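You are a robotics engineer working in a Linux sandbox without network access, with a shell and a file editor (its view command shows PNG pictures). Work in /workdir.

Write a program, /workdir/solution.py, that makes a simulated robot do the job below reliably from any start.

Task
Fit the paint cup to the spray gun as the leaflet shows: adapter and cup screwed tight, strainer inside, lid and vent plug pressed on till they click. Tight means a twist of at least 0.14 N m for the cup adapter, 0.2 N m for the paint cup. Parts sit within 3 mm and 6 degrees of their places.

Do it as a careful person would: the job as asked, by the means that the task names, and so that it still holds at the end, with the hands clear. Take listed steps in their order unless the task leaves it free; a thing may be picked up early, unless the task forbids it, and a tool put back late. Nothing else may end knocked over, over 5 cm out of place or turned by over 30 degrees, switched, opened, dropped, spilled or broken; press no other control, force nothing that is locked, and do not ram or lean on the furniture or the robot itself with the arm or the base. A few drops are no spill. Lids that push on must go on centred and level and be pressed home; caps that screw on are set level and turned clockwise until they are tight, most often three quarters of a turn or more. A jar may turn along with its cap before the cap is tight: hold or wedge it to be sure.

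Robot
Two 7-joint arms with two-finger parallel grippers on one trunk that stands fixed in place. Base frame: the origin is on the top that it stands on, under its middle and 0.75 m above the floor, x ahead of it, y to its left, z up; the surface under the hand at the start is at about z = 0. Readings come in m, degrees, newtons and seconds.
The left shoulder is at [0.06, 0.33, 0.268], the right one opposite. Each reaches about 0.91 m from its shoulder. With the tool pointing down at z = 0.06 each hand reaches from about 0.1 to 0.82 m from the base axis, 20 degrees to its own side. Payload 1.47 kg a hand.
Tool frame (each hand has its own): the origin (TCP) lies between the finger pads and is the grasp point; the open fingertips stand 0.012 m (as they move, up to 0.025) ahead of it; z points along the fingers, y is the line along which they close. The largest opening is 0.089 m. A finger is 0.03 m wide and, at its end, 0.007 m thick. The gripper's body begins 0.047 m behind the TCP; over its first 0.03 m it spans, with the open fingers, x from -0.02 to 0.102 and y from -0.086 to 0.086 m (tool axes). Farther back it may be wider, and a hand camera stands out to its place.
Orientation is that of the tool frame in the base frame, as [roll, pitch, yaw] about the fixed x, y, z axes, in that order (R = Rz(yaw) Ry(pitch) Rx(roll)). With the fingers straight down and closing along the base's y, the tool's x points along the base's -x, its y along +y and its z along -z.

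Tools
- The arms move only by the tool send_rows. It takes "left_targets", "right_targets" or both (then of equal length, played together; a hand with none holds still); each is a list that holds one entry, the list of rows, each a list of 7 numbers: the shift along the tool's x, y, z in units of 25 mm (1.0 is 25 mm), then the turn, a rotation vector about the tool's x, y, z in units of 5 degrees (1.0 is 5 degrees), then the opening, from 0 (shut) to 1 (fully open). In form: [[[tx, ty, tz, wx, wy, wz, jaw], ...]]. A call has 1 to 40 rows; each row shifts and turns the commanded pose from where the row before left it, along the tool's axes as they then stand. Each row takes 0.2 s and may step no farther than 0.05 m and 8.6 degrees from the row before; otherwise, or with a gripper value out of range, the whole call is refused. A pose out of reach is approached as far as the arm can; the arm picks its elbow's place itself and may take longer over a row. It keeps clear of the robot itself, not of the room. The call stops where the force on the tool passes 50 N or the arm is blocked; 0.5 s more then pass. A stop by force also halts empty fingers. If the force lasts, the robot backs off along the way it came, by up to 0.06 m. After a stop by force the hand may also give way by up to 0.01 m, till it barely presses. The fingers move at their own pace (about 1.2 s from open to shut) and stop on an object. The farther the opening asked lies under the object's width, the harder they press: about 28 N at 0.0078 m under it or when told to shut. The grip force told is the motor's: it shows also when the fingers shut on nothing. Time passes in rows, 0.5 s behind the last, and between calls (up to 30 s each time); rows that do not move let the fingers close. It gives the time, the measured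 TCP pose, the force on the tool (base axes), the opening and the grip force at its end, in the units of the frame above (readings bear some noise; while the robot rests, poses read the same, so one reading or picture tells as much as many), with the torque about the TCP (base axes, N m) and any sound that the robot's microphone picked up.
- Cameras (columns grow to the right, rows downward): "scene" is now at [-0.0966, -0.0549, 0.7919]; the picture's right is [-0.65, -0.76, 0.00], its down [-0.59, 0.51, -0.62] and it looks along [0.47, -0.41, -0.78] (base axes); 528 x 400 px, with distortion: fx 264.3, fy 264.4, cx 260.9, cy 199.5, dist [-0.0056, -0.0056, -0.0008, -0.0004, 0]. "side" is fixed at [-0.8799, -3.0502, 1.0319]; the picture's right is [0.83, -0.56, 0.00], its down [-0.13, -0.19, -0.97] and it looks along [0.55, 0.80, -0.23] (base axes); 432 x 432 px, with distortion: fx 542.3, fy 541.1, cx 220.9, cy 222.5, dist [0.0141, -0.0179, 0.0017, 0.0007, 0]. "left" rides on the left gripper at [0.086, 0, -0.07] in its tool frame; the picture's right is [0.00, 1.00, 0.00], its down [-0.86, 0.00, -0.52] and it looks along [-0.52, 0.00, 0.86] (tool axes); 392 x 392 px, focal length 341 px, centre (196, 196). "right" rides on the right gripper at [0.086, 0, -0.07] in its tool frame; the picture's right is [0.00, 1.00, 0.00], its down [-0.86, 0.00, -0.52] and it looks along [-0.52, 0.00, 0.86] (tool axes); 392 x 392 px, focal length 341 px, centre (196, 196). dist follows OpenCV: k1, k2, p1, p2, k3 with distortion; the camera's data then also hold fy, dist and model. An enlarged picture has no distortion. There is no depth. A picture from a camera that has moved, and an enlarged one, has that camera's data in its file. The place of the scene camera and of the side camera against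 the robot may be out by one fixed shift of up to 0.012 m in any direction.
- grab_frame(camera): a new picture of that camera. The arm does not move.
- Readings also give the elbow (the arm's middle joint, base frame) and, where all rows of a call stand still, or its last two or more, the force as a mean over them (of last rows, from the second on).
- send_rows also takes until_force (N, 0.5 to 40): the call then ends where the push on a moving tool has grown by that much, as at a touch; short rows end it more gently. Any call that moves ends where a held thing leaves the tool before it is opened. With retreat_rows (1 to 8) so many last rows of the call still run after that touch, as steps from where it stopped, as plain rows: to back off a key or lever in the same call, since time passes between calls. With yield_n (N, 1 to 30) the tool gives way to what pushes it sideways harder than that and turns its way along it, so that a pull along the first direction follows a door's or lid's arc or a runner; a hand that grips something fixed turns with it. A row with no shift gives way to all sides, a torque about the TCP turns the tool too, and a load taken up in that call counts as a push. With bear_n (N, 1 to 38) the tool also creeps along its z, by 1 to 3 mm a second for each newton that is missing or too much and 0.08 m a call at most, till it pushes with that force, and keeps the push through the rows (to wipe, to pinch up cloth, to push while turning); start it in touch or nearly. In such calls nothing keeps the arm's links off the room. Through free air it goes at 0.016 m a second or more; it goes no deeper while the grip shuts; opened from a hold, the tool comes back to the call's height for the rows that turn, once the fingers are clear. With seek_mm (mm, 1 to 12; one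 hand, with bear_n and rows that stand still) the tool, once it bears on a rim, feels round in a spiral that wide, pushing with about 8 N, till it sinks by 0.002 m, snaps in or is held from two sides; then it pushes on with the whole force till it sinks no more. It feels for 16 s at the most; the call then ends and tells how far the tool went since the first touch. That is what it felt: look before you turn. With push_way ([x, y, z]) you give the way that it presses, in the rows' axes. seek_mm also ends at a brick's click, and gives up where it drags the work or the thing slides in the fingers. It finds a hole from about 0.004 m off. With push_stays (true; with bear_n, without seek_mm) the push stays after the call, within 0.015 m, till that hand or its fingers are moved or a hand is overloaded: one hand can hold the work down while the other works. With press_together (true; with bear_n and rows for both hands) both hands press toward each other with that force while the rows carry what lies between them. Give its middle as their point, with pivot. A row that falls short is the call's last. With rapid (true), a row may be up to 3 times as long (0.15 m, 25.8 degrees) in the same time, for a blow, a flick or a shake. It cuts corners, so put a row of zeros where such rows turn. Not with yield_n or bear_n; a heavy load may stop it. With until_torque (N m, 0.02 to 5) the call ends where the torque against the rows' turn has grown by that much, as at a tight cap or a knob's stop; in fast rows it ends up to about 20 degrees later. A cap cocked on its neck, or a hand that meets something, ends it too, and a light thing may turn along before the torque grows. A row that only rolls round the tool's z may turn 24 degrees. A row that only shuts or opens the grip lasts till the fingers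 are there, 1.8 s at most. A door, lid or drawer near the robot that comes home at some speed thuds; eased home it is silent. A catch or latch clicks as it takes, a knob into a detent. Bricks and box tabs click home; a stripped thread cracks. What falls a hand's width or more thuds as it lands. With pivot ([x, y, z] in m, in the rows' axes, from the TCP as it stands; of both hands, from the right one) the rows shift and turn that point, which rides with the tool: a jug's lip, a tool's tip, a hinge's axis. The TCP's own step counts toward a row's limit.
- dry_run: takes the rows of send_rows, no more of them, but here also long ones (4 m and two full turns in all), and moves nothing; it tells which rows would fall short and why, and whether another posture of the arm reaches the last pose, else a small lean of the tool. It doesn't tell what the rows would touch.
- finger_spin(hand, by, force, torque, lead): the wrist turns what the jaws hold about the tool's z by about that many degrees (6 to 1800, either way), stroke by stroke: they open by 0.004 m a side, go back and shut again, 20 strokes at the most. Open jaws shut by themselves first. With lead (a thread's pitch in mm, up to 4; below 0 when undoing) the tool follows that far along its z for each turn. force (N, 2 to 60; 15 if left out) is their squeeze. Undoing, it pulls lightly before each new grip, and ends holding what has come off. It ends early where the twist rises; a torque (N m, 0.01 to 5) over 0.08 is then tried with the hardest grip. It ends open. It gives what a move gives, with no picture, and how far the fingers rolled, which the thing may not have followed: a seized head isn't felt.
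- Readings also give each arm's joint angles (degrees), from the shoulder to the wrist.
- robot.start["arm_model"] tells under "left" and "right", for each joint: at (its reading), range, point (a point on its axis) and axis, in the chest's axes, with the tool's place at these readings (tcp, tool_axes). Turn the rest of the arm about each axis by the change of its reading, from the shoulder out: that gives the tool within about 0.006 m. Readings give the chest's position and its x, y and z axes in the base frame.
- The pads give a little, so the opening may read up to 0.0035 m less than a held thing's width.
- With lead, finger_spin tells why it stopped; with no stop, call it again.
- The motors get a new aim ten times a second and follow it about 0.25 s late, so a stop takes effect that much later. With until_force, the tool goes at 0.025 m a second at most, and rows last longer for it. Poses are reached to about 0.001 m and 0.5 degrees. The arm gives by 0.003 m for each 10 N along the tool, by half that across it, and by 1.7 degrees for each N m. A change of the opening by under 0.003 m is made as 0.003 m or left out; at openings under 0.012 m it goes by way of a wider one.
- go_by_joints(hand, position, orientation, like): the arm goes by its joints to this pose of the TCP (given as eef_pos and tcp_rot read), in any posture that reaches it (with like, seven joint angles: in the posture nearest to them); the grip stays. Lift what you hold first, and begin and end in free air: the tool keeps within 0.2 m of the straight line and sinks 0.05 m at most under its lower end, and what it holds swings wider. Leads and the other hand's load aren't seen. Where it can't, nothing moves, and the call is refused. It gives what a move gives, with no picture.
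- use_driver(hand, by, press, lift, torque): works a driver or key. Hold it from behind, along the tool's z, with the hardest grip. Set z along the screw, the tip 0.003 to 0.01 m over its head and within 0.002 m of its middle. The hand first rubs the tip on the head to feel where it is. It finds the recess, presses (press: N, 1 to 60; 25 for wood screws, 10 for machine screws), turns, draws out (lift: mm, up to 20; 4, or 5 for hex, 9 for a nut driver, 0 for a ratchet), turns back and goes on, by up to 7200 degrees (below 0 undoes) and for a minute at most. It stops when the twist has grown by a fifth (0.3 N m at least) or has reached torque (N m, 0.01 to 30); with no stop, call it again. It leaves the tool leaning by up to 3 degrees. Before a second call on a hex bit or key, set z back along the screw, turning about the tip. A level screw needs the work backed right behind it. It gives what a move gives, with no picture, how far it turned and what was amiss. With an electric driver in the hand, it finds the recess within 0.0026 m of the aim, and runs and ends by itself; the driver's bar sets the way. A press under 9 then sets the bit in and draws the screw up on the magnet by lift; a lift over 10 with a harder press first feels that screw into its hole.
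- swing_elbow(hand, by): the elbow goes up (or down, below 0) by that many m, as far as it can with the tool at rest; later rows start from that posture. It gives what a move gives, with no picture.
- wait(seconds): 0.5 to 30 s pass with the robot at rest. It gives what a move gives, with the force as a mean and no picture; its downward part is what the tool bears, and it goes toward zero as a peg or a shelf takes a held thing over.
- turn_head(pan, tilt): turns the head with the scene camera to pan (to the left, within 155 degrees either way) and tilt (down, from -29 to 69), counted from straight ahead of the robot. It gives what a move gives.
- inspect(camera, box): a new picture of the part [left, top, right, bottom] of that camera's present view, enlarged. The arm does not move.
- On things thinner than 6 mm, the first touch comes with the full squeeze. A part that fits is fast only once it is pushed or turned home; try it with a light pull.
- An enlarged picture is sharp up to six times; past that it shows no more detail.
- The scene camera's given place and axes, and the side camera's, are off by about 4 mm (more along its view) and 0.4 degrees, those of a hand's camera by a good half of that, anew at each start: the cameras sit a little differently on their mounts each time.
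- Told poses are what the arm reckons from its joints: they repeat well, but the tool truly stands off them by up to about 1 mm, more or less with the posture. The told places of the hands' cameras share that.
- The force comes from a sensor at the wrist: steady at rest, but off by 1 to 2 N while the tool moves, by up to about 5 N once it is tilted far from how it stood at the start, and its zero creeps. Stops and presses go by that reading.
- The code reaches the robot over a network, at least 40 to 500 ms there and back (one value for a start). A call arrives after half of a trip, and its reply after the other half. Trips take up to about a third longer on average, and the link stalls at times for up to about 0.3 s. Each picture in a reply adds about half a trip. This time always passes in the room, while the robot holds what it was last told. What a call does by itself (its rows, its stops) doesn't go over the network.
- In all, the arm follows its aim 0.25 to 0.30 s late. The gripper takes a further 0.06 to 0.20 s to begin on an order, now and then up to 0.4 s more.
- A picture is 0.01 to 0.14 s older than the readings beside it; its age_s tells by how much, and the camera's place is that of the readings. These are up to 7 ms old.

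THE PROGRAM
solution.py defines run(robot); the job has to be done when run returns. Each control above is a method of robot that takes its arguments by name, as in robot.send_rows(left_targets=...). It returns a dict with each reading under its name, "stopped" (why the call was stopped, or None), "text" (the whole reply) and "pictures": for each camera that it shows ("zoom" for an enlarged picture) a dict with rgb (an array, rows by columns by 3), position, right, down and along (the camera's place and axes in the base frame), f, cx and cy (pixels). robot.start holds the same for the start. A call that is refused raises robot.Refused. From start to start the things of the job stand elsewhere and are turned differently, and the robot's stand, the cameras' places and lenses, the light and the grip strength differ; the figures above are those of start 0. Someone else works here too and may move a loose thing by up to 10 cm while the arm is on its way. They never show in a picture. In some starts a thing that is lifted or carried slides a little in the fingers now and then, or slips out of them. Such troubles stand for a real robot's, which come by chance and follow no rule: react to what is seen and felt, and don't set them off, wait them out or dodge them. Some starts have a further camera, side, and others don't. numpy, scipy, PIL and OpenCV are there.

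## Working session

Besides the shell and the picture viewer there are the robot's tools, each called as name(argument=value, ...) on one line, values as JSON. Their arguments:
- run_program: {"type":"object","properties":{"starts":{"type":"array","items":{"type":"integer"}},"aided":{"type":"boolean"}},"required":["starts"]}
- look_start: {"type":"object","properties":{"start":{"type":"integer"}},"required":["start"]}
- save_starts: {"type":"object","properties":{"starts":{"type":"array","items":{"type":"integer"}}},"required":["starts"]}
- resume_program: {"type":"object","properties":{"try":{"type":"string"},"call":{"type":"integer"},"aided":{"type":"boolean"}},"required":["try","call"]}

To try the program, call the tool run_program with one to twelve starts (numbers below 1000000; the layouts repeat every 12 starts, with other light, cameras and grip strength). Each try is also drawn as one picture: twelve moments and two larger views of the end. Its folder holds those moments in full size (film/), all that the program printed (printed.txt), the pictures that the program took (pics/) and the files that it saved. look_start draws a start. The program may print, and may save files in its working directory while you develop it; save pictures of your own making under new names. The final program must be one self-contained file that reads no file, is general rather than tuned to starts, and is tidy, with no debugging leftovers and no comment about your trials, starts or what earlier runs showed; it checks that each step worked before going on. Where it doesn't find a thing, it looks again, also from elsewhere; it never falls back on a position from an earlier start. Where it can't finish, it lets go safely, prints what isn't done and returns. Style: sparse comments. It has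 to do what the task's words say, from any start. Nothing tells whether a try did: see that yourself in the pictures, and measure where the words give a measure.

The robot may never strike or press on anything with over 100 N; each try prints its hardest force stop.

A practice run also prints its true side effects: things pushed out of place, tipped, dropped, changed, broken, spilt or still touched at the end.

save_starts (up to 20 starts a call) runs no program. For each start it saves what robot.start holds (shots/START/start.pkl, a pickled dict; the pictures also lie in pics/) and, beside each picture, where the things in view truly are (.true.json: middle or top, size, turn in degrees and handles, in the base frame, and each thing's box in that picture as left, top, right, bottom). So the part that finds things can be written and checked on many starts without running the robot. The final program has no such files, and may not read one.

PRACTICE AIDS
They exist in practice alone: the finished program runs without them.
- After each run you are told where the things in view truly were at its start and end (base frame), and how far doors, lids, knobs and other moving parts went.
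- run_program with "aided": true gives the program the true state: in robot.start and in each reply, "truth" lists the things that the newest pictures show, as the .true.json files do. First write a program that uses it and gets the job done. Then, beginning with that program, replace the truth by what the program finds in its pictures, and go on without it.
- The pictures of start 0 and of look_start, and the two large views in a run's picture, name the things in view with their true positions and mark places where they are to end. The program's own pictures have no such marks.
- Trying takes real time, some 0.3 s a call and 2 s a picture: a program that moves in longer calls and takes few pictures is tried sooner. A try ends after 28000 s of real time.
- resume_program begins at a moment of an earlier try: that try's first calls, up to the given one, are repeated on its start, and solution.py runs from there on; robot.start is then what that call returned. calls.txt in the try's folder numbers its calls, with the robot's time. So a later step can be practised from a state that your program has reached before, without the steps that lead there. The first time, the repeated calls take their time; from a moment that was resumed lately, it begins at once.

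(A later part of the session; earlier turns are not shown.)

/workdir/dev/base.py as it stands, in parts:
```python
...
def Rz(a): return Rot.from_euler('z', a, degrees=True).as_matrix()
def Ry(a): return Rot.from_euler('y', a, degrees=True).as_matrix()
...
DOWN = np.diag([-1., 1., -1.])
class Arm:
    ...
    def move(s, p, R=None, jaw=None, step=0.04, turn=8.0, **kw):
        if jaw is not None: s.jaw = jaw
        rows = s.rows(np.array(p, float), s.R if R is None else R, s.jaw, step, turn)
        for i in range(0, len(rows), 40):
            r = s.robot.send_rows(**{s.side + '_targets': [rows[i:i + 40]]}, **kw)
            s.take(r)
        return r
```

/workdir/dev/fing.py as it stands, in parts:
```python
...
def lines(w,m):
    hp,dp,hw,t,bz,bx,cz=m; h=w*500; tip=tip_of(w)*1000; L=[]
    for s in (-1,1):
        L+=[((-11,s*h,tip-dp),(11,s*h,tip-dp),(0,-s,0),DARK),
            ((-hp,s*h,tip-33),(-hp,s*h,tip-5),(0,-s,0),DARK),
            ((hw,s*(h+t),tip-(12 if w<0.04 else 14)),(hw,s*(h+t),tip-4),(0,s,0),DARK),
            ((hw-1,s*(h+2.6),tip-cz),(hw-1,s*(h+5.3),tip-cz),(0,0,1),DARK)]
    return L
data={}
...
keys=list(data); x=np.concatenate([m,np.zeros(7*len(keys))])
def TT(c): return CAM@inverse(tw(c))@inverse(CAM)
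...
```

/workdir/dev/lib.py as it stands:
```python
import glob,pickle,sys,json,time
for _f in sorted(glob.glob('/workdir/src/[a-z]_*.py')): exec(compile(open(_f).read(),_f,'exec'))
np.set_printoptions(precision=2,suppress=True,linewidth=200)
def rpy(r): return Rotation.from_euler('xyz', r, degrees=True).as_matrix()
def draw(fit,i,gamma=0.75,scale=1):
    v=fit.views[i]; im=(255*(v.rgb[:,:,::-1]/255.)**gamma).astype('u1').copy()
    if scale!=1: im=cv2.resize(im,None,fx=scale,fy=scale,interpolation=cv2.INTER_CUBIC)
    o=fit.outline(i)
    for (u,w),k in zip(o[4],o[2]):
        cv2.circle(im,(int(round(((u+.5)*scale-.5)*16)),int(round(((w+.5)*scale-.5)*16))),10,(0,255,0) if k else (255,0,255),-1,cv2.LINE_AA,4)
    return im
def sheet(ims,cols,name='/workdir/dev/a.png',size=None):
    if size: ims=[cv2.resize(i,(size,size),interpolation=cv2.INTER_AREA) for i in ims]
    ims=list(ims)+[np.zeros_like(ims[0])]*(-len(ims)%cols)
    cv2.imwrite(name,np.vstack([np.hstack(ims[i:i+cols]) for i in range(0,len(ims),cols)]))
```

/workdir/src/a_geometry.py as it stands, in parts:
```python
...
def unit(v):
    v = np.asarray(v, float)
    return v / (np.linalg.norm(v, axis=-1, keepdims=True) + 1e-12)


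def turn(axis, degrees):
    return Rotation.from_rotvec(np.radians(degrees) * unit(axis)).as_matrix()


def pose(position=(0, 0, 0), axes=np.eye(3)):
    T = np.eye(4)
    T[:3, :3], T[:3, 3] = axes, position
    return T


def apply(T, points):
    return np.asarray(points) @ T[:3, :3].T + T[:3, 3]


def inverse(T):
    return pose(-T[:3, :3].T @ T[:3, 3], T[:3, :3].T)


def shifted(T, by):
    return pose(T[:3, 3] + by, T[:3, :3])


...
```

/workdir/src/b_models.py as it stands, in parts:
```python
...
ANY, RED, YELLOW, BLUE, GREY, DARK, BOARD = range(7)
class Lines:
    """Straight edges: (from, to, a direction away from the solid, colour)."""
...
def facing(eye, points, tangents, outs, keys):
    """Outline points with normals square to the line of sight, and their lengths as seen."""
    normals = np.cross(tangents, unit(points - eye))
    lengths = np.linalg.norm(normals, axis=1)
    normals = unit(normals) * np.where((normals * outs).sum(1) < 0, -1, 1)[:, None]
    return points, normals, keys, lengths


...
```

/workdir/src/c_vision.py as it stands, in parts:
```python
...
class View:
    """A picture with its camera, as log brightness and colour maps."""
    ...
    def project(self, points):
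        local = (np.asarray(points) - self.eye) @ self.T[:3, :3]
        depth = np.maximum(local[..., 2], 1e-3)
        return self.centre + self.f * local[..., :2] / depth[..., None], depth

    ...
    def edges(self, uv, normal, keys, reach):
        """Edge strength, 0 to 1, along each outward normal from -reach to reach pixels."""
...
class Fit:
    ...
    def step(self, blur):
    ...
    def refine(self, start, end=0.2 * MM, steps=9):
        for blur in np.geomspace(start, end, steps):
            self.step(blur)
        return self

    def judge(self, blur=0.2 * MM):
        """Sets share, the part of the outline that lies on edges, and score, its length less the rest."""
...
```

```bash
cd /workdir; cat >> dev/fing.py <<'E'
for w_i in range(4):
    acc=[]
    for i,k in enumerate(keys):
        c=x[7+7*i:14+7*i]; w,v=data[k][w_i]; ok,q,fl=meas[k][w_i]
        uv,_=v.project(apply(TT(c),Lines(lines(w,x[:7]),spacing=0.7).points)); e=np.where(ok,((q-uv)*fl).sum(1)-c[6],np.nan)
        n=[len(Lines([l],spacing=0.7).points) for l in lines(w,x[:7])]
        acc.append([np.nanmedian(h) if np.isfinite(h).any() else np.nan for a in np.split(e,np.cumsum(n)[:-1]) for h in np.array_split(a,2)])
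    print(w); print(np.nanmean(acc,0)); print(np.nanstd(acc,0))
ims=[]
k=keys[3]; i=3
for w,v in data[k]:
    ims.append(draw(Fit(Lines(lines(w,x[:7]),spacing=0.7),[v],TT(x[7+7*i:14+7*i]),np.ones(6)),0,0.55))
sheet(ims,4)
E
python3 dev/fing.py 2>/dev/null | tail -12
```

```text
0.0888
[-0.05  0.02  0.07  0.06 -0.06 -0.13 -0.08 -0.08   nan   nan   nan   nan   nan   nan   nan   nan]
[0.11 0.07 0.16 0.14 0.19 0.22 0.34 0.22  nan  nan  nan  nan  nan  nan  nan  nan]
0.0888
[  nan   nan   nan   nan   nan   nan   nan   nan -0.04  0.17  0.06  0.09  0.07  0.01 -0.35 -0.28]
[ nan  nan  nan  nan  nan  nan  nan  nan 0.19 0.14 0.14 0.14 0.2  0.21 0.44 0.41]
0.0528
[-0.22 -0.2  -0.26 -0.19  0.01 -0.08 -0.05 -0.05 -0.13 -0.04 -0.2  -0.26  0.52  0.18 -0.3  -0.35]
[0.17 0.19 0.2  0.21 0.31 0.2  0.12 0.13 0.18 0.2  0.18 0.17 1.22 0.23 0.54 0.57]
0.022
[ 0.08  0.13 -0.01  0.05 -0.09 -0.12  0.59  0.19  0.16 -0.1   0.18  0.2   0.24  0.19  0.23  0.15]
[0.29 0.3  0.3  0.24 0.48 0.5  0.92 0.26 0.33 1.1  0.29 0.26 0.47 0.46 0.3  0.42]
```

View /workdir/dev/a.png

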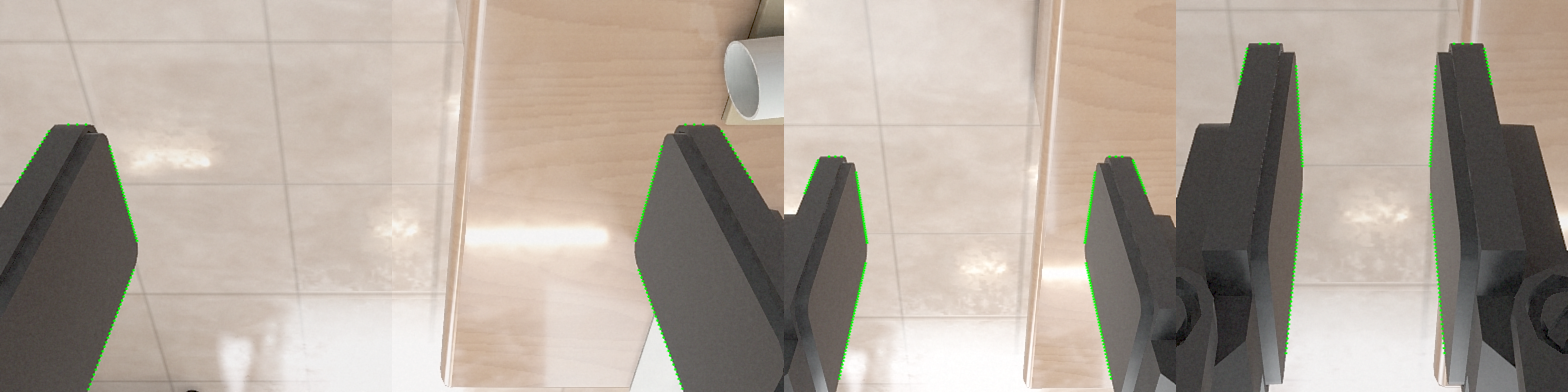

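```bash
cd /workdir
cat >> src/b_models.py <<'E'
class Turned:
    """A solid of revolution: profile corners (z, radius, colour of the face that follows)."""

    def __init__(self, profile, spacing=0.8):
        self.z, self.r = (np.array([corner[k] for corner in profile]) * MM for k in (0, 1))
        self.colours = np.array([corner[2] for corner in profile])
        self.height, self.radius = self.z.max(), self.r.max()
        self.middle = Z * (self.z.min() + self.height) / 2
        self.spacing = spacing * MM
        rings = []
        for z, r in zip(self.z, self.r):
            if r > 0:
                count = int(2 * np.pi * r / self.spacing)
                a = np.arange(count) * 2 * np.pi / count
                out = np.stack([np.cos(a), np.sin(a), 0 * a], 1)
                rings.append(np.hstack([r * out + z * Z, np.cross(Z, out) * self.spacing]))
        self.rings = np.vstack(rings)

    def cast(self, eye, rays):
        """Distance to and colour of the first face that each ray meets."""
        z0, z1, r0, r1 = self.z[:-1], self.z[1:], self.r[:-1], self.r[1:]
        flat = z0 == z1
        slope = (r1 - r0) / np.where(flat, 1, z1 - z0)
        dz, at_eye = rays[:, 2:], r0 + slope * (eye[2] - z0)
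        a = 1 - dz ** 2 - (slope * dz) ** 2
        b = rays[:, :2] @ eye[:2, None] - at_eye * slope * dz
        with np.errstate(all="ignore"):
            root = np.sqrt(b * b - a * (eye[:2] @ eye[:2] - at_eye ** 2))
            t = np.where(flat, (z0 - eye[2]) / dz, np.stack([(-b - root) / a, (-b + root) / a]))
            r = np.hypot(eye[0] + t * rays[:, :1], eye[1] + t * rays[:, 1:2])
            within = np.where(flat, (r - r0) * (r - r1), (eye[2] + t * dz - z0) * (eye[2] + t * dz - z1)) <= 0
        t = np.where(within, t, np.inf).min(0)
        return t.min(1), np.where(np.isfinite(t.min(1)), self.colours[t.argmin(1)], -1)

    def outline(self, eye):
        pieces = [self.rings]
        away, bearing = np.hypot(eye[0], eye[1]), np.arctan2(eye[1], eye[0])
        for z0, z1, r0, r1 in zip(self.z, self.z[1:], self.r, self.r[1:]):
            at_eye = r0 + (r1 - r0) * (eye[2] - z0) / max(z1 - z0, 1e-9)
            if z1 - z0 > MM and abs(at_eye) < away:
                count = int((z1 - z0) / self.spacing) + 1
                for a in bearing + np.arccos(at_eye / away) * np.array([-1, 1]):
                    out = np.array([np.cos(a), np.sin(a), 0])
                    start, run = r0 * out + z0 * Z, ((r1 - r0) * out + (z1 - z0) * Z) / count
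                    points = start + (np.arange(count) + 0.5)[:, None] * run
                    pieces.append(np.hstack([points, np.tile(run, (count, 1))]))
        points, tangents = np.hsplit(np.vstack(pieces), 2)
        _, normals, _, lengths = facing(eye, points, tangents, points - self.middle, None)
        far = np.linalg.norm(points - eye, axis=1)
        (t_in, inner), (t_out, outer) = (self.cast(eye, unit(points + k * 0.15 * MM * normals - eye))
                                         for k in (-1, 1))
        seen = self.cast(eye, unit(points - eye))[0] > far - 0.3 * MM
        seen &= np.maximum(t_in, t_out) > far - 0.3 * MM
        vivid = [np.isin(side, (RED, YELLOW, BLUE)) & (inner != outer) for side in (inner, outer)]
        keys = np.where(vivid[0], inner, np.where(vivid[1], outer, ANY))
        normals = normals * np.where(vivid[1] & ~vivid[0], -1, 1)[:, None]
        lengths = lengths * np.where(inner == outer, 0.5, 1)
        return points[seen], normals[seen], keys[seen], lengths[seen]


E
cat > solution.py <<'E'
exec(open('/workdir/dev/base.py').read()); exec(open('/workdir/dev/kin.py').read())
def proj(p,X):
    d=np.array(X)-p['position']; z=d@p['along']
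    return p['cx']+p['f']*(d@p['right'])/z, p['cy']+p['f']*(d@p['down'])/z, z
def run(robot):
    A = Arm(robot, 'right'); L = Arm(robot, 'left')
    r = L.move([0.35, 0.35, 0.5])
    out=[]
    def shot(X,size,name):
        R=A.R; Cm=np.array([[0,1,0],[-0.8558,0,-0.5173],[-0.5173,0,0.8558]])@R.T
        p=dict(position=A.p+R@[0.086,0,-0.07],right=Cm[0],down=Cm[1],along=Cm[2],f=341,cx=196,cy=196)
        u,v,z=proj(p,X); h=min(196,max(33,size/2*p['f']/z))
        u=min(max(u,h),392-h); v=min(max(v,h),392-h)
        r=robot.inspect(camera='right',box=[u-h,v-h,u+h,v+h])
        out.append((name,r['pictures']['zoom'],A.p,A.R))
    A.move([A.p[0],A.p[1],0.36])
    inlet=np.array([0.272,-0.267,0.172])
    for yaw in (0,60,120,180,240):
        A.move(inlet+[0,0,0.06],Rz(yaw)@DOWN); robot.wait(seconds=1)
        shot(inlet,0.035,'inlet')
    A.move(inlet+[0,0,0.15],Rz(180)@DOWN)
    for p,R in (([0.30,-0.38,0.3],Rz(180)@Ry(5)@DOWN),([0.22,-0.5,0.2],Rz(90)@Ry(5)@DOWN)):
        A.move([p[0],p[1],0.32],R); A.move(p,R)
        shot([0.211,-0.429,0.016],0.08,'lid'); shot([0.289,-0.428,0.05],0.12,'cup'); shot([0.27,-0.29,0.1],0.25,'gun')
    A.move([0.22,-0.5,0.32]); A.move([0.24,-0.16,0.32],Rz(180)@DOWN)
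    for p,R in (([0.27,-0.16,0.16],Rz(180)@Ry(10)@DOWN),([0.2,-0.14,0.12],Rz(270)@Ry(0)@DOWN)):
        A.move([p[0],p[1],0.32],R); A.move(p,R)
        shot([0.192,-0.206,0.021],0.05,'adapter'); shot([0.176,-0.248,0.02],0.04,'plug'); shot([0.25,-0.19,0.02],0.2,'holders')
        A.move([p[0],p[1],0.32],R)
    A.move([0.34,-0.16,0.32]); A.move([0.35,-0.15,0.09]); shot([0.34,-0.196,0.017],0.045,'strainer'); shot([0.27,-0.29,0.05],0.25,'gun')
    pickle.dump(out,open('out.pkl','wb'))
E
```

```text
(no output)
```

run_program(starts=[0], aided=true)

```text
start 0: the program ran to its end; ended at 58 s after 46 calls; force stops 0; side effects: none; picture: runs/007_start0/film.png
truly, at the start (base frame, m): spray gun middle [0.27, -0.294, 0.098], turned -93.0 degrees; paint strainer middle [0.34, -0.196, 0.017], turned -16.0 degrees; cup adapter middle [0.192, -0.206, 0.021], turned 1.0 degrees; paint cup middle [0.289, -0.428, 0.05], turned -93.0 degrees; cup lid middle [0.211, -0.429, 0.016], turned 168.0 degrees; vent plug middle [0.176, -0.248, 0.02], turned -93.0 degrees; purple tape roll middle [0.511, -0.432, 0.023], turned 90.0 degrees; desk calendar middle [0.565, 0.095, 0.064], turned 94.0 degrees; webcam middle [0.351, 0.108, 0.044], turned 90.0 degrees; spray gun board middle [0.239, -0.302, 0.015], turned -93.0 degrees; spray gun leaflet middle [0.648, -0.25, 0.133], turned -90.0 degrees; computer monitor power button middle [0.491, 0.303, 0.084], slid to -0.0 (shut 0.0, open 0.004); computer mouse middle [0.465, 0.27, 0.019], turned 170.0 degrees
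truly, at the end (base frame, m): spray gun middle [0.27, -0.294, 0.098], turned -93.0 degrees; paint strainer middle [0.34, -0.196, 0.017], turned -16.0 degrees; cup adapter middle [0.192, -0.206, 0.021], turned 1.0 degrees; paint cup middle [0.289, -0.428, 0.05], turned -93.0 degrees; cup lid middle [0.211, -0.429, 0.016], turned 168.0 degrees; vent plug middle [0.176, -0.248, 0.02], turned -93.0 degrees; spray gun board middle [0.239, -0.302, 0.015], turned -93.0 degrees; webcam middle [0.351, 0.108, 0.044], turned 90.0 degrees; spray gun leaflet middle [0.648, -0.25, 0.133], turned -90.0 degrees; desk calendar middle [0.565, 0.095, 0.064], turned 94.0 degrees; purple tape roll middle [0.511, -0.432, 0.023], turned 90.0 degrees; computer monitor middle [0.499, 0.569, 0.213], turned -80.0 degrees; portable hard drive middle [0.29, 0.24, 0.011], turned 98.0 degrees; computer monitor power button middle [0.491, 0.303, 0.084], slid to -0.0 (shut 0.0, open 0.004); computer mouse middle [0.465, 0.27, 0.019], turned 170.0 degrees
truly, parts that move: computer monitor power button slides from 0 (shut) to 4 (open) mm: -0 at the start, -0 to -0 on the way, -0 at the end
```

```bash
cd /workdir; cat > dev/t6.py <<'E'
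exec(open('/workdir/dev/lib.py').read())
o=pickle.load(open(sorted(glob.glob('runs/*_start0/out.pkl'))[-1],'rb'))
print([(i,x[0]) for i,x in enumerate(o)])
sheet([x[1]['rgb'][:,:,::-1] for x in o[3:]],6,size=260)
E
python3 dev/t6.py
```

```text
[(0, 'inlet'), (1, 'inlet'), (2, 'inlet'), (3, 'inlet'), (4, 'inlet'), (5, 'lid'), (6, 'cup'), (7, 'gun'), (8, 'lid'), (9, 'cup'), (10, 'gun'), (11, 'adapter'), (12, 'plug'), (13, 'holders'), (14, 'adapter'), (15, 'plug'), (16, 'holders'), (17, 'strainer'), (18, 'gun')]
```

View /workdir/dev/a.png

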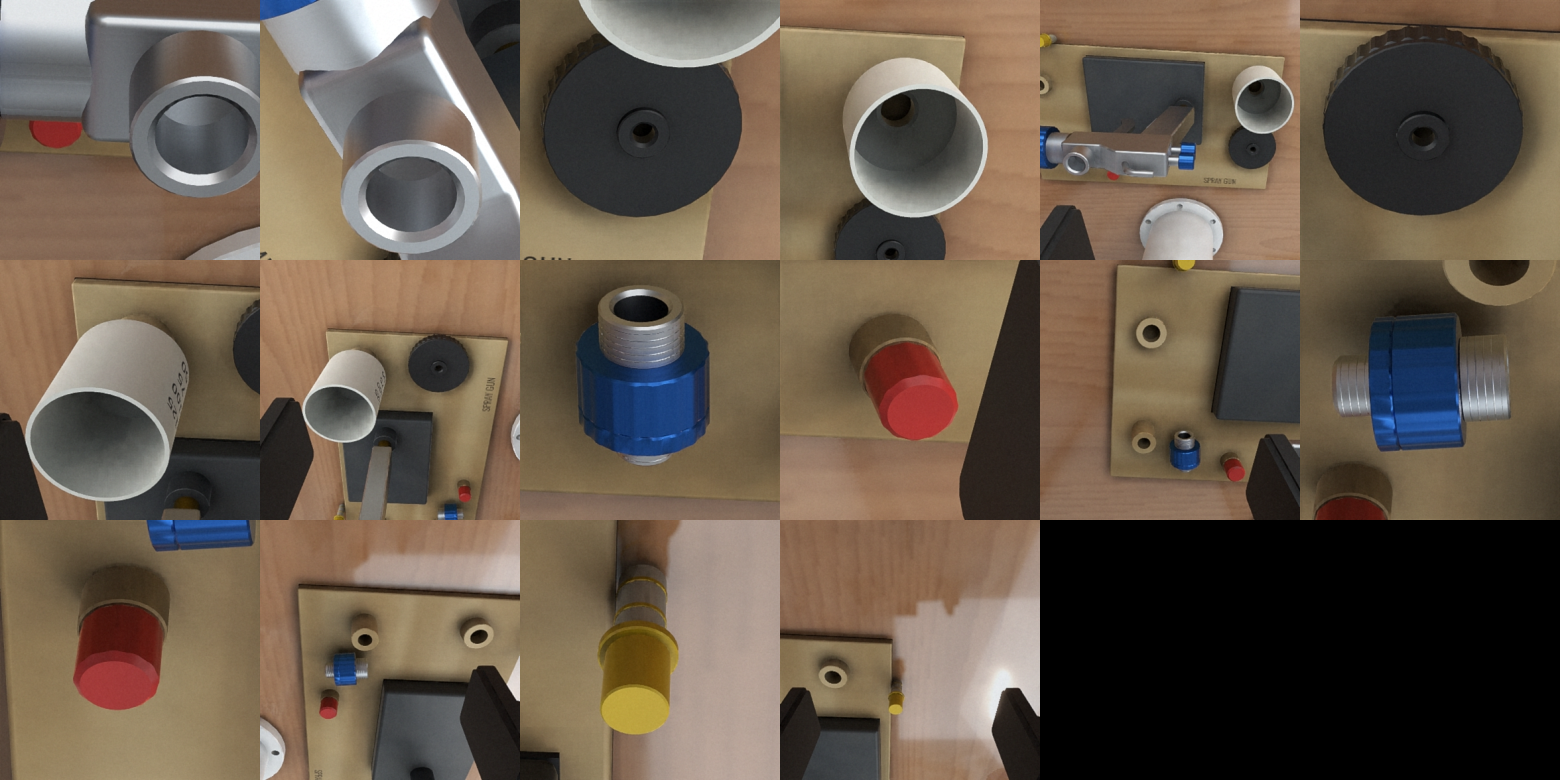

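```bash
cd /workdir; cat > dev/geo.py <<'E'
exec(open('/workdir/dev/lib.py').read())
CAM=pose([0.086,0,-0.07],Rotation.from_matrix(np.array([[0,1,0],[-0.8558,0,-0.5173],[-0.5173,0,0.8558]]).T).as_matrix())
def tw(x): x=np.array(x); return pose(x[:3]*MM,Rotation.from_rotvec(np.radians(x[3:6])).as_matrix())
mount=inverse(shifted(CAM,np.array([-1.35,0.95,-0.15])*MM))@CAM@tw([1.68,1.38,2.35,-0.02,0.11,-0.1])
o7=pickle.load(open('runs/007_start0/out.pkl','rb')); o3=pickle.load(open('runs/003_start0/out.pkl','rb'))
V=lambda x:View(x[1],mount,(-0.04,-0.03))
def fitprof(prof,p,views,T,spread,blur0=3*MM,slack=0.7*MM,sig=2):
    p=np.array(p,float); p0=p.copy()
    f=Fit(Turned(prof(p)),views,T,spread,slack=slack).refine(blur0,0.5*MM)
    for blur in np.geomspace(1.0*MM,0.15*MM,14):
        m=f.model=Turned(prof(p)); f.step(blur); Js=[];es=[];ws=[]
        D=[]
        for k in range(len(p)):
            q=p.copy(); q[k]+=1; m2=np.array([c[:2] for c in prof(q)])*MM; D.append(m2-np.c_[m.z,m.r])
        for i,v in enumerate(views):
            P,N,K,_,uv,fl,sc,stx=f.outline(i); w=max(blur*sc.mean(),1.2); reach=int(2.5*w+1)
            s,raw=v.edges(uv,fl,K,reach); st=np.arange(-reach,reach+1)
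            pk=(raw[:,1:-1]>=raw[:,:-2])&(raw[:,1:-1]>=raw[:,2:])
            b=(pk*(s*np.exp(-.5*(st/w)**2))[:,1:-1]).argmax(1)+1; e=np.arange(len(b)); l,t,r=(raw[e,b+j] for j in(-1,0,1))
            off=st[b]+np.clip(.5*(r-l)/(2*t-l-r+1e-6),-1,1)
            L=apply(inverse(f.T),P); Nl=N@f.T[:3,:3]; zr=np.c_[L[:,2],np.hypot(L[:,0],L[:,1])]; rad=unit(L*[1,1,0])
            A=np.c_[m.z,m.r]; d=A[1:]-A[:-1]; u=np.clip(((zr[:,None]-A[:-1])*d).sum(2)/((d*d).sum(1)+1e-15),0,1)
            j=np.linalg.norm(zr[:,None]-A[:-1]-u[...,None]*d,axis=2).argmin(1); u=u[e,j][:,None]
            J=np.zeros((len(e),len(p)+len(f.moved)))
            for k in range(len(p)):
                dd=D[k][j]*(1-u)+D[k][j+1]*u; J[:,k]=(dd[:,0]*Nl[:,2]+dd[:,1]*(rad*Nl).sum(1))*stx
            n=len(p); J[:,n:n+3]=N*stx[:,None]; J[:,n+3:n+6]=np.cross(P-apply(f.T,m.middle),N)*stx[:,None]; J[:,n+6+2*i:n+8+2*i]=fl*sc[:,None]
            Js.append(J); es.append(off); ws.append(s[e,b]*pk[e,b-1]/((.5*w)**2+off**2))
        J,e,w=map(np.concatenate,(Js,es,ws)); pr=np.r_[np.ones(len(p))/sig**2,f.prior]
        p+=np.linalg.solve((J.T*w)@J+np.diag(pr),(J.T*w)@e-pr*np.r_[p-p0,f.moved])[:len(p)]
    f.judge(); print('p',p,'pos',f.T[:3,3]*1000,'axis',f.T[:3,2],'share',np.array(f.shares),'shift',f.moved[6:]*1000)
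    return f
S=np.array([5*MM]*3+[10]*3); S0=np.array([5*MM]*3+[.01]*3)
if __name__=='__main__':
    ims=[]
    inl=lambda p:[(-p[3],p[0],GREY),(-.4,p[0],GREY),(0,p[0]-.4,GREY),(0,p[1],GREY),(p[2]-p[1],p[2],GREY),(-9,p[2],GREY),(-9,0,GREY)]
    f=fitprof(inl,[9.7,7.3,6.2,9],[V(x) for x in o7[:5]+[o3[1],o3[6]]],pose([0.2715,-0.267,0.169]),S0,5*MM,1.5*MM); ims+=[draw(f,i) for i in (0,3,6)]
    for x in o7[:5]:
        g=Fit(f.model,[V(x)],f.T,S0).refine(2*MM); print(g.T[:3,3]*1000)
    ad=lambda p:[(0,0,GREY),(0,p[0],GREY),(p[1],p[0],BLUE),(p[1],12.4,BLUE),(p[2],12.4,BLUE),(p[2],p[3],GREY),(33,p[3],GREY),(33,p[4],GREY),(25,p[4],BLUE),(25,0,BLUE)]
    f=fitprof(ad,[5.5,8,24,8,5.5],[V(x) for x in (o7[11],o7[14],o3[0],o3[3])],pose([0.1755,-0.206,0.0205],turn(Y,90)),S); ims+=[draw(f,i) for i in (0,1,3)]
    st=lambda p:[(0,0,GREY),(0,p[0],GREY),(p[1],p[0],YELLOW),(p[1],p[5],YELLOW),(p[2],p[5],YELLOW),(p[2],p[3],YELLOW),(p[4],p[3],YELLOW),(p[4],0,YELLOW)]
    f=fitprof(st,[4.8,19,20.5,5.6,33,7],[V(x) for x in (o7[17],o3[2])],pose([0.34,-0.196,0.0]),S0); ims+=[draw(f,i) for i in (0,1)]
    pl=lambda p:[(p[0],0,RED),(p[0],p[1],RED),(p[2],p[1],RED),(19,p[3],RED),(19,0,RED)]
    f=fitprof(pl,[7,7.4,17.5,6.3],[V(x) for x in (o7[12],o7[15],o3[4])],pose([0.176,-0.248,0.01]),S0); ims+=[draw(f,i) for i in (1,)]
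    ld=lambda p:[(0,0,DARK),(0,30.5,DARK),(p[0],30.5,DARK),(p[0],p[1],DARK),(15,p[1],DARK),(15,p[2],DARK),(15-p[2]+p[3],p[3],DARK),(10,p[3],DARK),(10,0,DARK)]
    f=fitprof(ld,[11,7.5,4.3,3.3],[V(x) for x in (o7[5],o7[8])],pose([0.211,-0.429,0.008]),S0); ims+=[draw(f,i) for i in (1,)]
    cp=lambda p:[(0,0,GREY),(0,11,GREY),(12,11,GREY),(p[0],28,GREY),(84,28,GREY),(84,p[1],GREY),(p[0],p[1],GREY),(14,8,GREY),(14,0,GREY)]
    f=fitprof(cp,[28,26.5],[V(x) for x in (o7[6],o7[9],o3[7])],pose([0.289,-0.428,0.008]),S0); ims+=[draw(f,i) for i in (1,2)]
    sheet(ims,4)
E
time python3 dev/geo.py
```

```text
p [9.28 8.18 6.67 8.  ] pos [ 271.4  -268.53  165.84] axis [-0.  0.  1.] share [0.17 0.18 0.29 0.16 0.22 0.22 0.15] shift [ 0.08 -1.55  2.5   4.47  2.24 -1.89  1.47 -0.5  -0.   -1.57 -3.2   0.89 -1.18  0.51]
[ 269.7  -269.19  165.72]
[ 272.02 -271.96  165.96]
[ 269.79 -270.46  163.59]
[ 272.16 -269.63  167.24]
[ 272.53 -266.85  166.35]
p [ 5.71  7.82 23.76  8.19  5.2 ] pos [ 176.48 -206.34   18.85] axis [ 1.    0.08 -0.  ] share [0.52 0.57 0.47 0.73] shift [-0.47 -0.84 -0.13  0.09 -0.6  -0.4  -0.37  0.81]
p [ 4.48 17.98 19.28  5.52 31.5   6.83] pos [ 340.57 -194.89   -0.35] axis [ 0. -0.  1.] share [0.88 0.89] shift [-0.25  0.22 -0.39 -0.03]
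p [ 7.14  7.42 17.68  6.33] pos [ 176.88 -247.01    8.89] axis [-0.  0.  1.] share [0.82 0.88 0.91] shift [-0.01 -0.64 -0.39 -0.   -0.01  0.13]
p [11.37  7.64  4.37  3.25] pos [ 211.53 -427.36    4.32] axis [-0. -0.  1.] share [0.66 0.8 ] shift [-0.09  0.31 -0.99  0.5 ]
p [28.1  25.93] pos [ 291.18 -426.95    9.64] axis [ 0. -0.  1.] share [0.81 0.85 0.76] shift [-1.3  -0.47  0.68 -1.79 -1.62 -2.13]
real	0m2.558s
user	0m3.078s
sys	0m0.112s
```

View /workdir/dev/a.png

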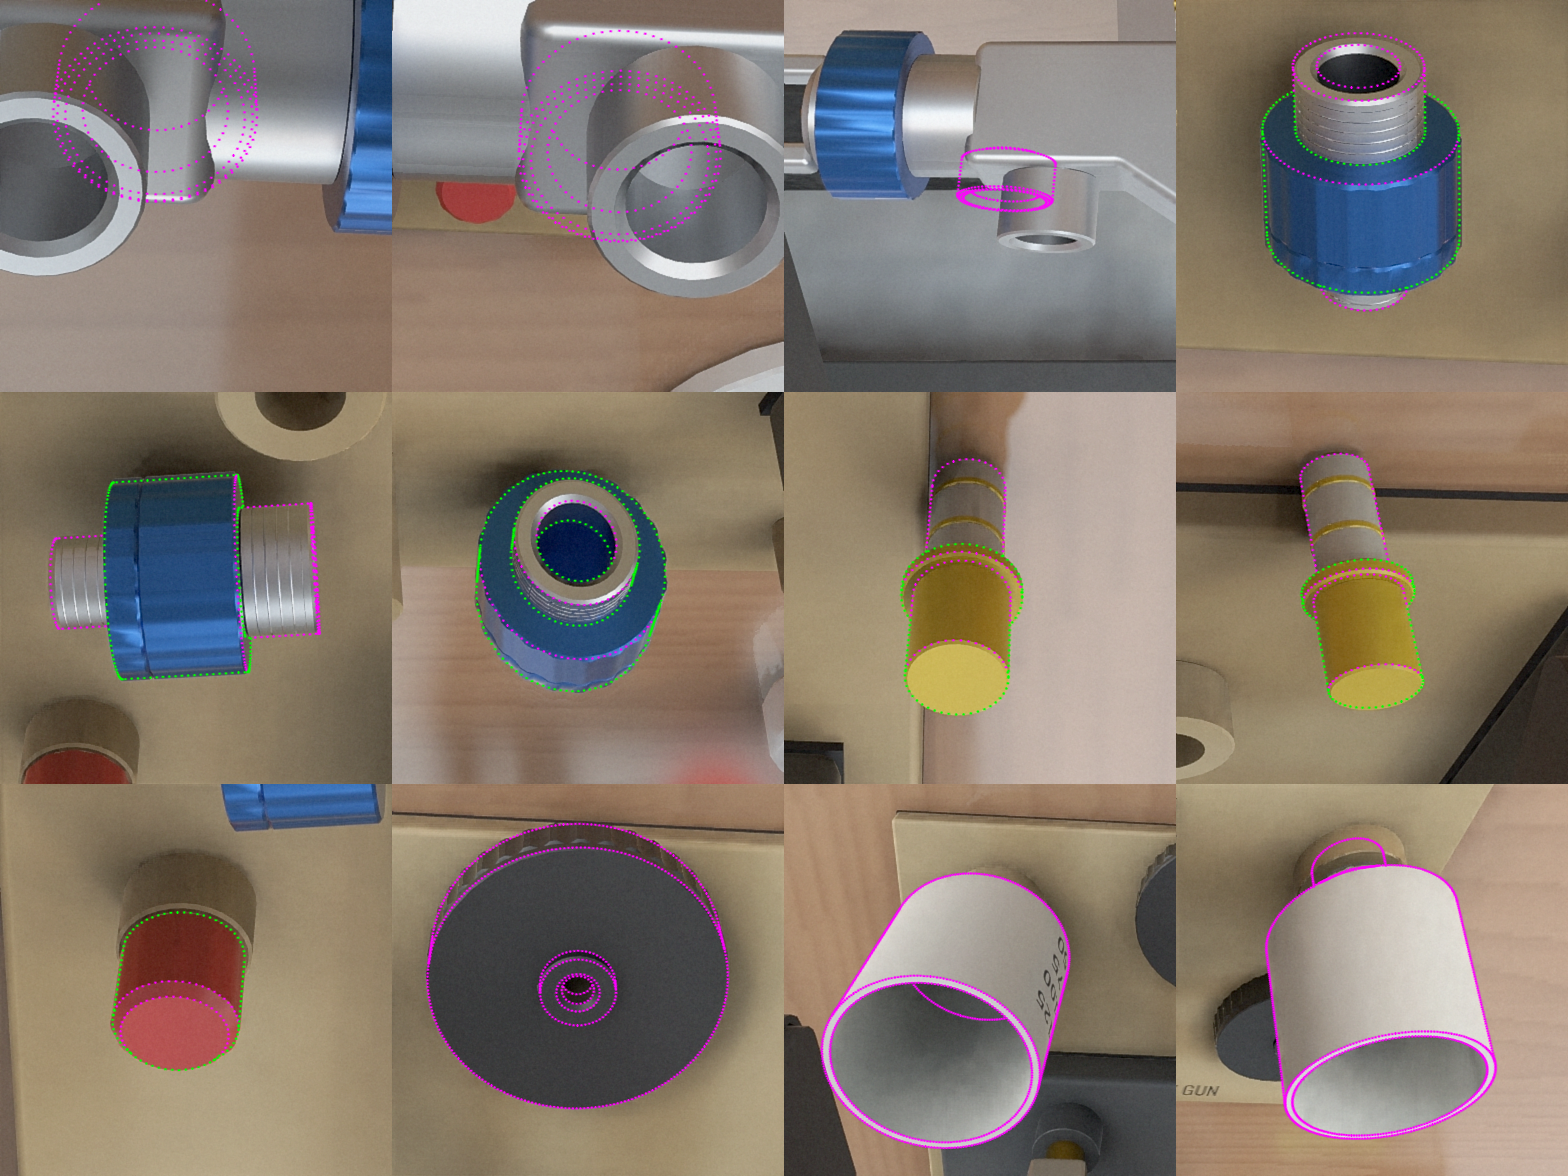

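```bash
cd /workdir; cat > dev/geo2.py <<'E'
__name__='x'; exec(open('/workdir/dev/geo.py').read())
ims=[]
inl=lambda p:[(-p[3],p[0],GREY),(0,p[0],GREY),(0,p[1],GREY),(p[2]-p[1],p[2],GREY),(-p[4],p[2],GREY),(-p[4],0,GREY)]
f=fitprof(inl,[9.7,7.5,6.2,12,10],[V(x) for x in o7[:5]+[o3[1],o3[6]]],pose([0.2712,-0.277,0.172]),S0,2*MM,.3*MM); ims+=[draw(f,i) for i in (0,1,4,6)]
A=[];B=[]
for x in o7[:5]:
    g=Fit(f.model,[V(x)],f.T,S0).refine(1*MM).judge(); print(g.T[:3,3]*1000,g.share, x[2]*1000)
    A.append(np.hstack([np.eye(2),x[3][:2,:2]])); B.append(g.T[:2,3]*1000)
s=np.linalg.lstsq(np.vstack(A),np.hstack(B),rcond=None)[0]; print('pos, err in tool',s,np.vstack(A)@s-np.hstack(B))
sheet(ims,4)
E
time python3 dev/geo2.py
```

```text
p [ 9.65  7.18  6.26 12.45 12.9 ] pos [ 271.91 -277.67  173.81] axis [-0.  0.  1.] share [0.75 0.7  0.69 0.71 0.62 0.48 0.3 ] shift [-0.98 -0.14 -1.09 -0.01 -0.9  -0.02 -1.03  0.02 -0.92 -0.08 -0.55 -0.83 -0.08  0.15]
[ 271.38 -278.65  174.49] 0.7253547810938313 [ 271.8 -266.9  231.7]
[ 272.91 -278.17  173.66] 0.7065655647165842 [ 272.2 -266.7  231.5]
[ 272.74 -277.29  173.89] 0.6906459388055596 [ 272.  -266.5  232.5]
[ 272.15 -276.62  174.22] 0.7214499083850519 [ 271.8 -267.   232.3]
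[ 271.13 -277.16  173.77] 0.6253276359618055 [ 271.9 -267.3  232.2]
pos, err in tool [ 271.87 -277.65    0.18   -1.  ] [ 0.31  0.   -0.26 -0.13  0.09 -0.01 -0.1  -0.02 -0.04  0.16]
real	0m0.976s
user	0m1.214s
sys	0m0.096s
```

View /workdir/dev/a.png

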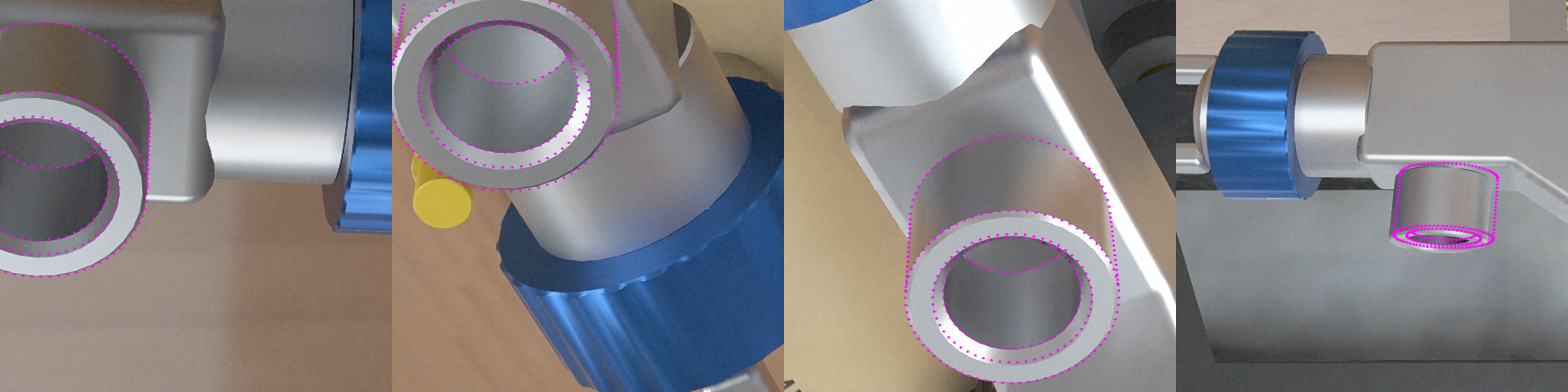

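```bash
cd /workdir; cat > dev/t7.py <<'E'
__name__='x'; exec(open('/workdir/dev/geo.py').read())
for i in (0,1,2,3,4,5,8,11,14,17):
    x=o7[i]; T=View(x[1]).T@inverse(CAM); d=(T[:3,3]-x[2])*1000
    print('base',d,'tool',d@x[3], np.degrees(Rotation.from_matrix(x[3].T@T[:3,:3]).as_rotvec()))
E
python3 dev/t7.py
```

```text
base [1.32 1.02 0.62] tool [-1.32  1.02 -0.62] [-0.2   0.09 -0.05]
base [1.11 1.35 0.35] tool [-1.73 -0.29 -0.35] [0.01 0.06 0.12]
base [0.79 1.04 0.41] tool [-0.51 -1.2  -0.41] [-0.04 -0.01  0.15]
base [0.67 0.96 0.42] tool [ 0.67 -0.96 -0.42] [-0.01 -0.05  0.14]
base [ 0.89  0.6  -0.07] tool [0.96 0.47 0.07] [ 0.07 -0.02  0.09]
base [0.55 0.96 0.35] tool [ 0.58 -0.96 -0.31] [ 0.01  0.01 -0.08]
base [0.96 1.27 0.08] tool [-1.26 -0.96 -0.18] [-0.04  0.08 -0.06]
base [0.37 1.53 0.32] tool [ 0.42 -1.53 -0.25] [ 0.04  0.01 -0.06]
base [0.85 0.86 0.35] tool [ 0.86  0.85 -0.35] [ 0.04  0.07 -0.05]
base [0.96 0.89 0.82] tool [ 0.88  0.97 -0.82] [-0.05  0.09 -0.06]
```

```bash
cd /workdir; python3 - <<'E'
s=open('dev/geo.py').read()
s=s.replace("mount=inverse(shifted(CAM,np.array([-1.35,0.95,-0.15])*MM))@CAM@tw(","mount=tw(")
s=s.replace("V=lambda x:View(x[1],mount,(-0.04,-0.03))","V=lambda x:View(dict(x[1],position=x[1]['position']-np.array([0.9,1.0,0.35])*MM),mount,(-0.04,-0.03))")
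open('dev/geo.py','w').write(s)
E
python3 dev/geo2.py; python3 dev/geo.py | tail -5
```

```text
p [ 9.5   7.14  6.14 12.55 12.86] pos [ 271.07 -278.56  175.82] axis [-0. -0.  1.] share [0.71 0.69 0.69 0.72 0.59 0.49 0.6 ] shift [ 0.05 -0.11 -0.05  0.    0.06  0.04 -0.14  0.07 -0.02 -0.03  0.04  0.2   0.2   0.05]
[ 271.03 -278.52  175.66] 0.7174780970716773 [ 271.8 -266.9  231.7]
[ 271.17 -278.51  175.63] 0.7010502005546395 [ 272.2 -266.7  231.5]
[ 271.08 -278.69  176.08] 0.6819411326351948 [ 272.  -266.5  232.5]
[ 271.03 -278.43  175.87] 0.7217426972175938 [ 271.8 -267.   232.3]
[ 271.01 -278.63  175.6 ] 0.6071265274481212 [ 271.9 -267.3  232.2]
pos, err in tool [ 271.06 -278.56   -0.01   -0.02] [ 0.04 -0.06 -0.08 -0.05 -0.    0.15  0.02 -0.11  0.02  0.07]
p [ 5.27  8.   23.9   8.14  6.03] pos [ 176.06 -207.6    19.61] axis [ 1.    0.08 -0.  ] share [0.55 0.57 0.46 0.63] shift [-0.09  0.25  0.24  0.22  0.29  0.48 -0.05  0.86]
p [ 4.44 17.75 19.03  5.45 31.11  6.75] pos [ 340.46 -195.97    1.26] axis [ 0. -0.  1.] share [0.88 0.9 ] shift [ 0.02  0.08 -0.12  0.06]
p [ 7.22  7.37 17.69  6.28] pos [ 176.6  -248.24    9.85] axis [-0.  0.  1.] share [0.82 0.88 0.91] shift [ 0.04  0.1   0.12 -0.18  0.07 -0.13]
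p [11.37  7.64  4.37  3.25] pos [ 209.53 -428.      3.74] axis [-0. -0.  1.] share [0.66 0.81] shift [ 1.22  0.65 -1.15  1.49]
p [28.1  25.93] pos [ 289.6  -427.77    9.  ] axis [ 0. -0.  1.] share [0.82 0.85 0.76] shift [-0.17  0.29  1.02 -0.63 -0.42 -0.93]
```

```bash
cd /workdir
cat > dev/geo3.py <<'E'
__name__='x'; exec(open('/workdir/dev/geo.py').read())
SZ=np.array([5*MM,5*MM,.05*MM,.01,.01,.01]); sl=0.25*MM
ad=lambda p:[(0,0,GREY),(0,p[0],GREY),(p[1],p[0],BLUE),(p[1],p[5],BLUE),(p[2],p[5],BLUE),(p[2],p[3],GREY),(p[6],p[3],GREY),(p[6],p[4],GREY),(p[6]-p[4]+p[7],p[7],GREY),(p[2],p[7],BLUE),(p[2],0,BLUE)]
f=fitprof(ad,[5.5,8,24,8,6,12.4,33,5.2],[V(x) for x in (o7[11],o7[14],o3[0],o3[3])],pose([0.176,-0.2075,0.0205],turn(Z,4)@turn(Y,90)),np.array([5*MM,5*MM,.2*MM,.01,.01,9]),slack=sl)
st=lambda p:[(p[6],0,GREY),(p[6],p[0],GREY),(p[1],p[0],YELLOW),(p[1],p[5],YELLOW),(p[2],p[5],YELLOW),(p[2],p[3],YELLOW),(p[4],p[3],YELLOW),(p[4],0,YELLOW)]
f=fitprof(st,[4.5,19,20.5,5.5,33,7,0.5],[V(x) for x in (o7[17],o3[2])],pose([0.3405,-0.196,0.0]),SZ,slack=sl)
ld=lambda p:[(0,0,DARK),(0,p[4],DARK),(p[0],p[4],DARK),(p[0],p[5],DARK),(p[0],p[1],DARK),(p[6],p[1],DARK),(p[6],p[2],DARK),(p[6]-p[2]+p[3],p[3],DARK),(10,p[3],DARK),(10,0,DARK)]
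f=fitprof(ld,[11,7.5,4.3,3.3,30.2,29.5,15],[V(x) for x in (o7[5],o7[8],o7[10])],pose([0.211,-0.429,0.008]),SZ,slack=sl); l=f
cp=lambda p:[(0,0,GREY),(0,11,GREY),(12,11,GREY),(p[0],p[2],GREY),(p[3],p[2],GREY),(p[3],p[1],GREY),(p[0],p[1],GREY),(14,8,GREY),(14,0,GREY)]
f=fitprof(cp,[28,26,28,84],[V(x) for x in (o7[6],o7[9],o3[7])],pose([0.289,-0.428,0.008]),SZ,slack=sl)
def rect(v,T,ur,vr,s,g=10):
    U,W=np.meshgrid(np.arange(*ur,s),np.arange(*vr,s)); uv,_=v.project(apply(T,np.stack([U,W,0*U],-1)*MM))
    im=cv2.remap(v.rgb[:,:,::-1],np.float32(uv),None,cv2.INTER_CUBIC); im=(255*(im/255.)**0.7).astype('u1').copy()
    for a in range(-400,400,g):
        x=int(round((a-ur[0])/s)); y=int(round((a-vr[0])/s))
        for b in range(-400,400,g): im[max(0,int(round((b-vr[0])/s))):max(0,int(round((b-vr[0])/s))+2),max(x,0):max(x+2,0)]=(0,0,255) if a%50==0 and b%50==0 else (0,255,0)
        if a%(2*g)==0: cv2.putText(im,str(a),(x-10,10),0,0.33,(0,0,255)); cv2.putText(im,str(a),(0,y+3),0,0.33,(0,0,255))
    return im
G=pose([0.27,-0.294,0.008],turn(Z,-93))
print('inlet in gun',apply(inverse(G),[0.27106,-0.27856,0.1758])*1000)
side=G@pose([0,0,0],np.array([X,Z,-Y]).T)
a=rect(V(o3[5]),side,(-110,100),(-10,200),0.4)
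d='runs/002_start0/pics/'
def load(n):
    p=json.load(open(d+n+'.json')); p['rgb']=cv2.imread(d+n+'.png')[:,:,::-1]; p['position']=np.array(p['position']); return V((0,p))
q=[load(f'{k:03d}_zoom') for k in (12,13,14,15)]
B=pose([0.239,-0.302,0.008],turn(Z,-93))
top=lambda T,ur,vr,s:np.max([rect(v,T,ur,vr,s) for v in q],0)
b=top(shifted(G,Z*.012),(-105,105),(-105,105),0.4); c=top(shifted(G,Z*.15),(-105,105),(-105,105),0.4)
cv2.imwrite('dev/a.png',np.hstack([a,b,c]))
# holders by triangulation
hol=lambda p:[(-6,p[0],GREY),(0,p[0],GREY),(0,p[1],GREY),(-6,p[1],GREY),(-6,0,GREY)]
for xy,z,vs in (((-135,48),10,[V(o7[13]),V(o7[16]),q[3]]),((-133,-45),21,[V(o7[13]),V(o7[16]),q[1]])):
    best=max((Fit(Turned(hol([10,6])),vs,B@pose(np.array([xy[0]+i,xy[1]+j,z])*MM),S0,slack=sl).refine(3*MM).judge() for i in (-6,0,6) for j in (-6,0,6)),key=lambda f:f.score)
    f=fitprof(hol,[10,6],vs,best.T,S0,1*MM,sl); print('holder',apply(inverse(B),f.T[:3,3])*1000)
print('plug holder',apply(inverse(B),[.1766,-.2482,.017])*1000,'cup',apply(inverse(B),[.2893,-.428,.018])*1000)
E
python3 dev/geo3.py
```

```text
p [ 5.83  7.16 22.99  8.1   5.93 12.04 32.04  5.02] pos [ 177.35 -207.49   20.5 ] axis [ 1.    0.09 -0.  ] share [0.62 0.63 0.59 0.77] shift [-0.17  0.25 -0.11 -0.02 -0.24  0.19 -0.07 -0.09]
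p [ 4.43 19.13 20.41  5.45 32.48  6.74  1.39] pos [ 340.5  -195.87    0.  ] axis [ 0. -0.  1.] share [0.88 0.9 ] shift [-0.01  0.06 -0.05 -0.03]
p [11.39  7.55  4.3   3.18 30.06 30.08 15.  ] pos [ 210.73 -428.78    8.  ] axis [-0. -0.  1.] share [0.71 0.84 0.85] shift [-0.06  0.   -0.06  0.03  0.05 -0.09]
p [27.77 26.05 28.13 83.89] pos [ 288.98 -427.74    7.99] axis [ 0. -0.  1.] share [0.82 0.85 0.76] shift [ 0.07  0.02  0.09  0.06 -0.01 -0.3 ]
inlet in gun [-15.47   0.25 167.8 ]
p [10.97  6.04] pos [ 291.49 -176.05   17.73] axis [0. 0. 1.] share [0.87 0.74 0.82] shift [-0.02  0.15  0.01 -0.06 -0.07  0.13]
holder [-128.52   45.83    9.73]
p [9.53 4.65] pos [ 206.65 -171.7    28.84] axis [-0. -0.  1.] share [0.64 0.63 0.72] shift [ 0.02  0.14  0.05 -0.08 -0.06  0.07]
holder [-128.43  -39.12   20.84]
plug holder [-50.46 -65.13   9.  ] cup [123.19  56.83  10.  ]
```

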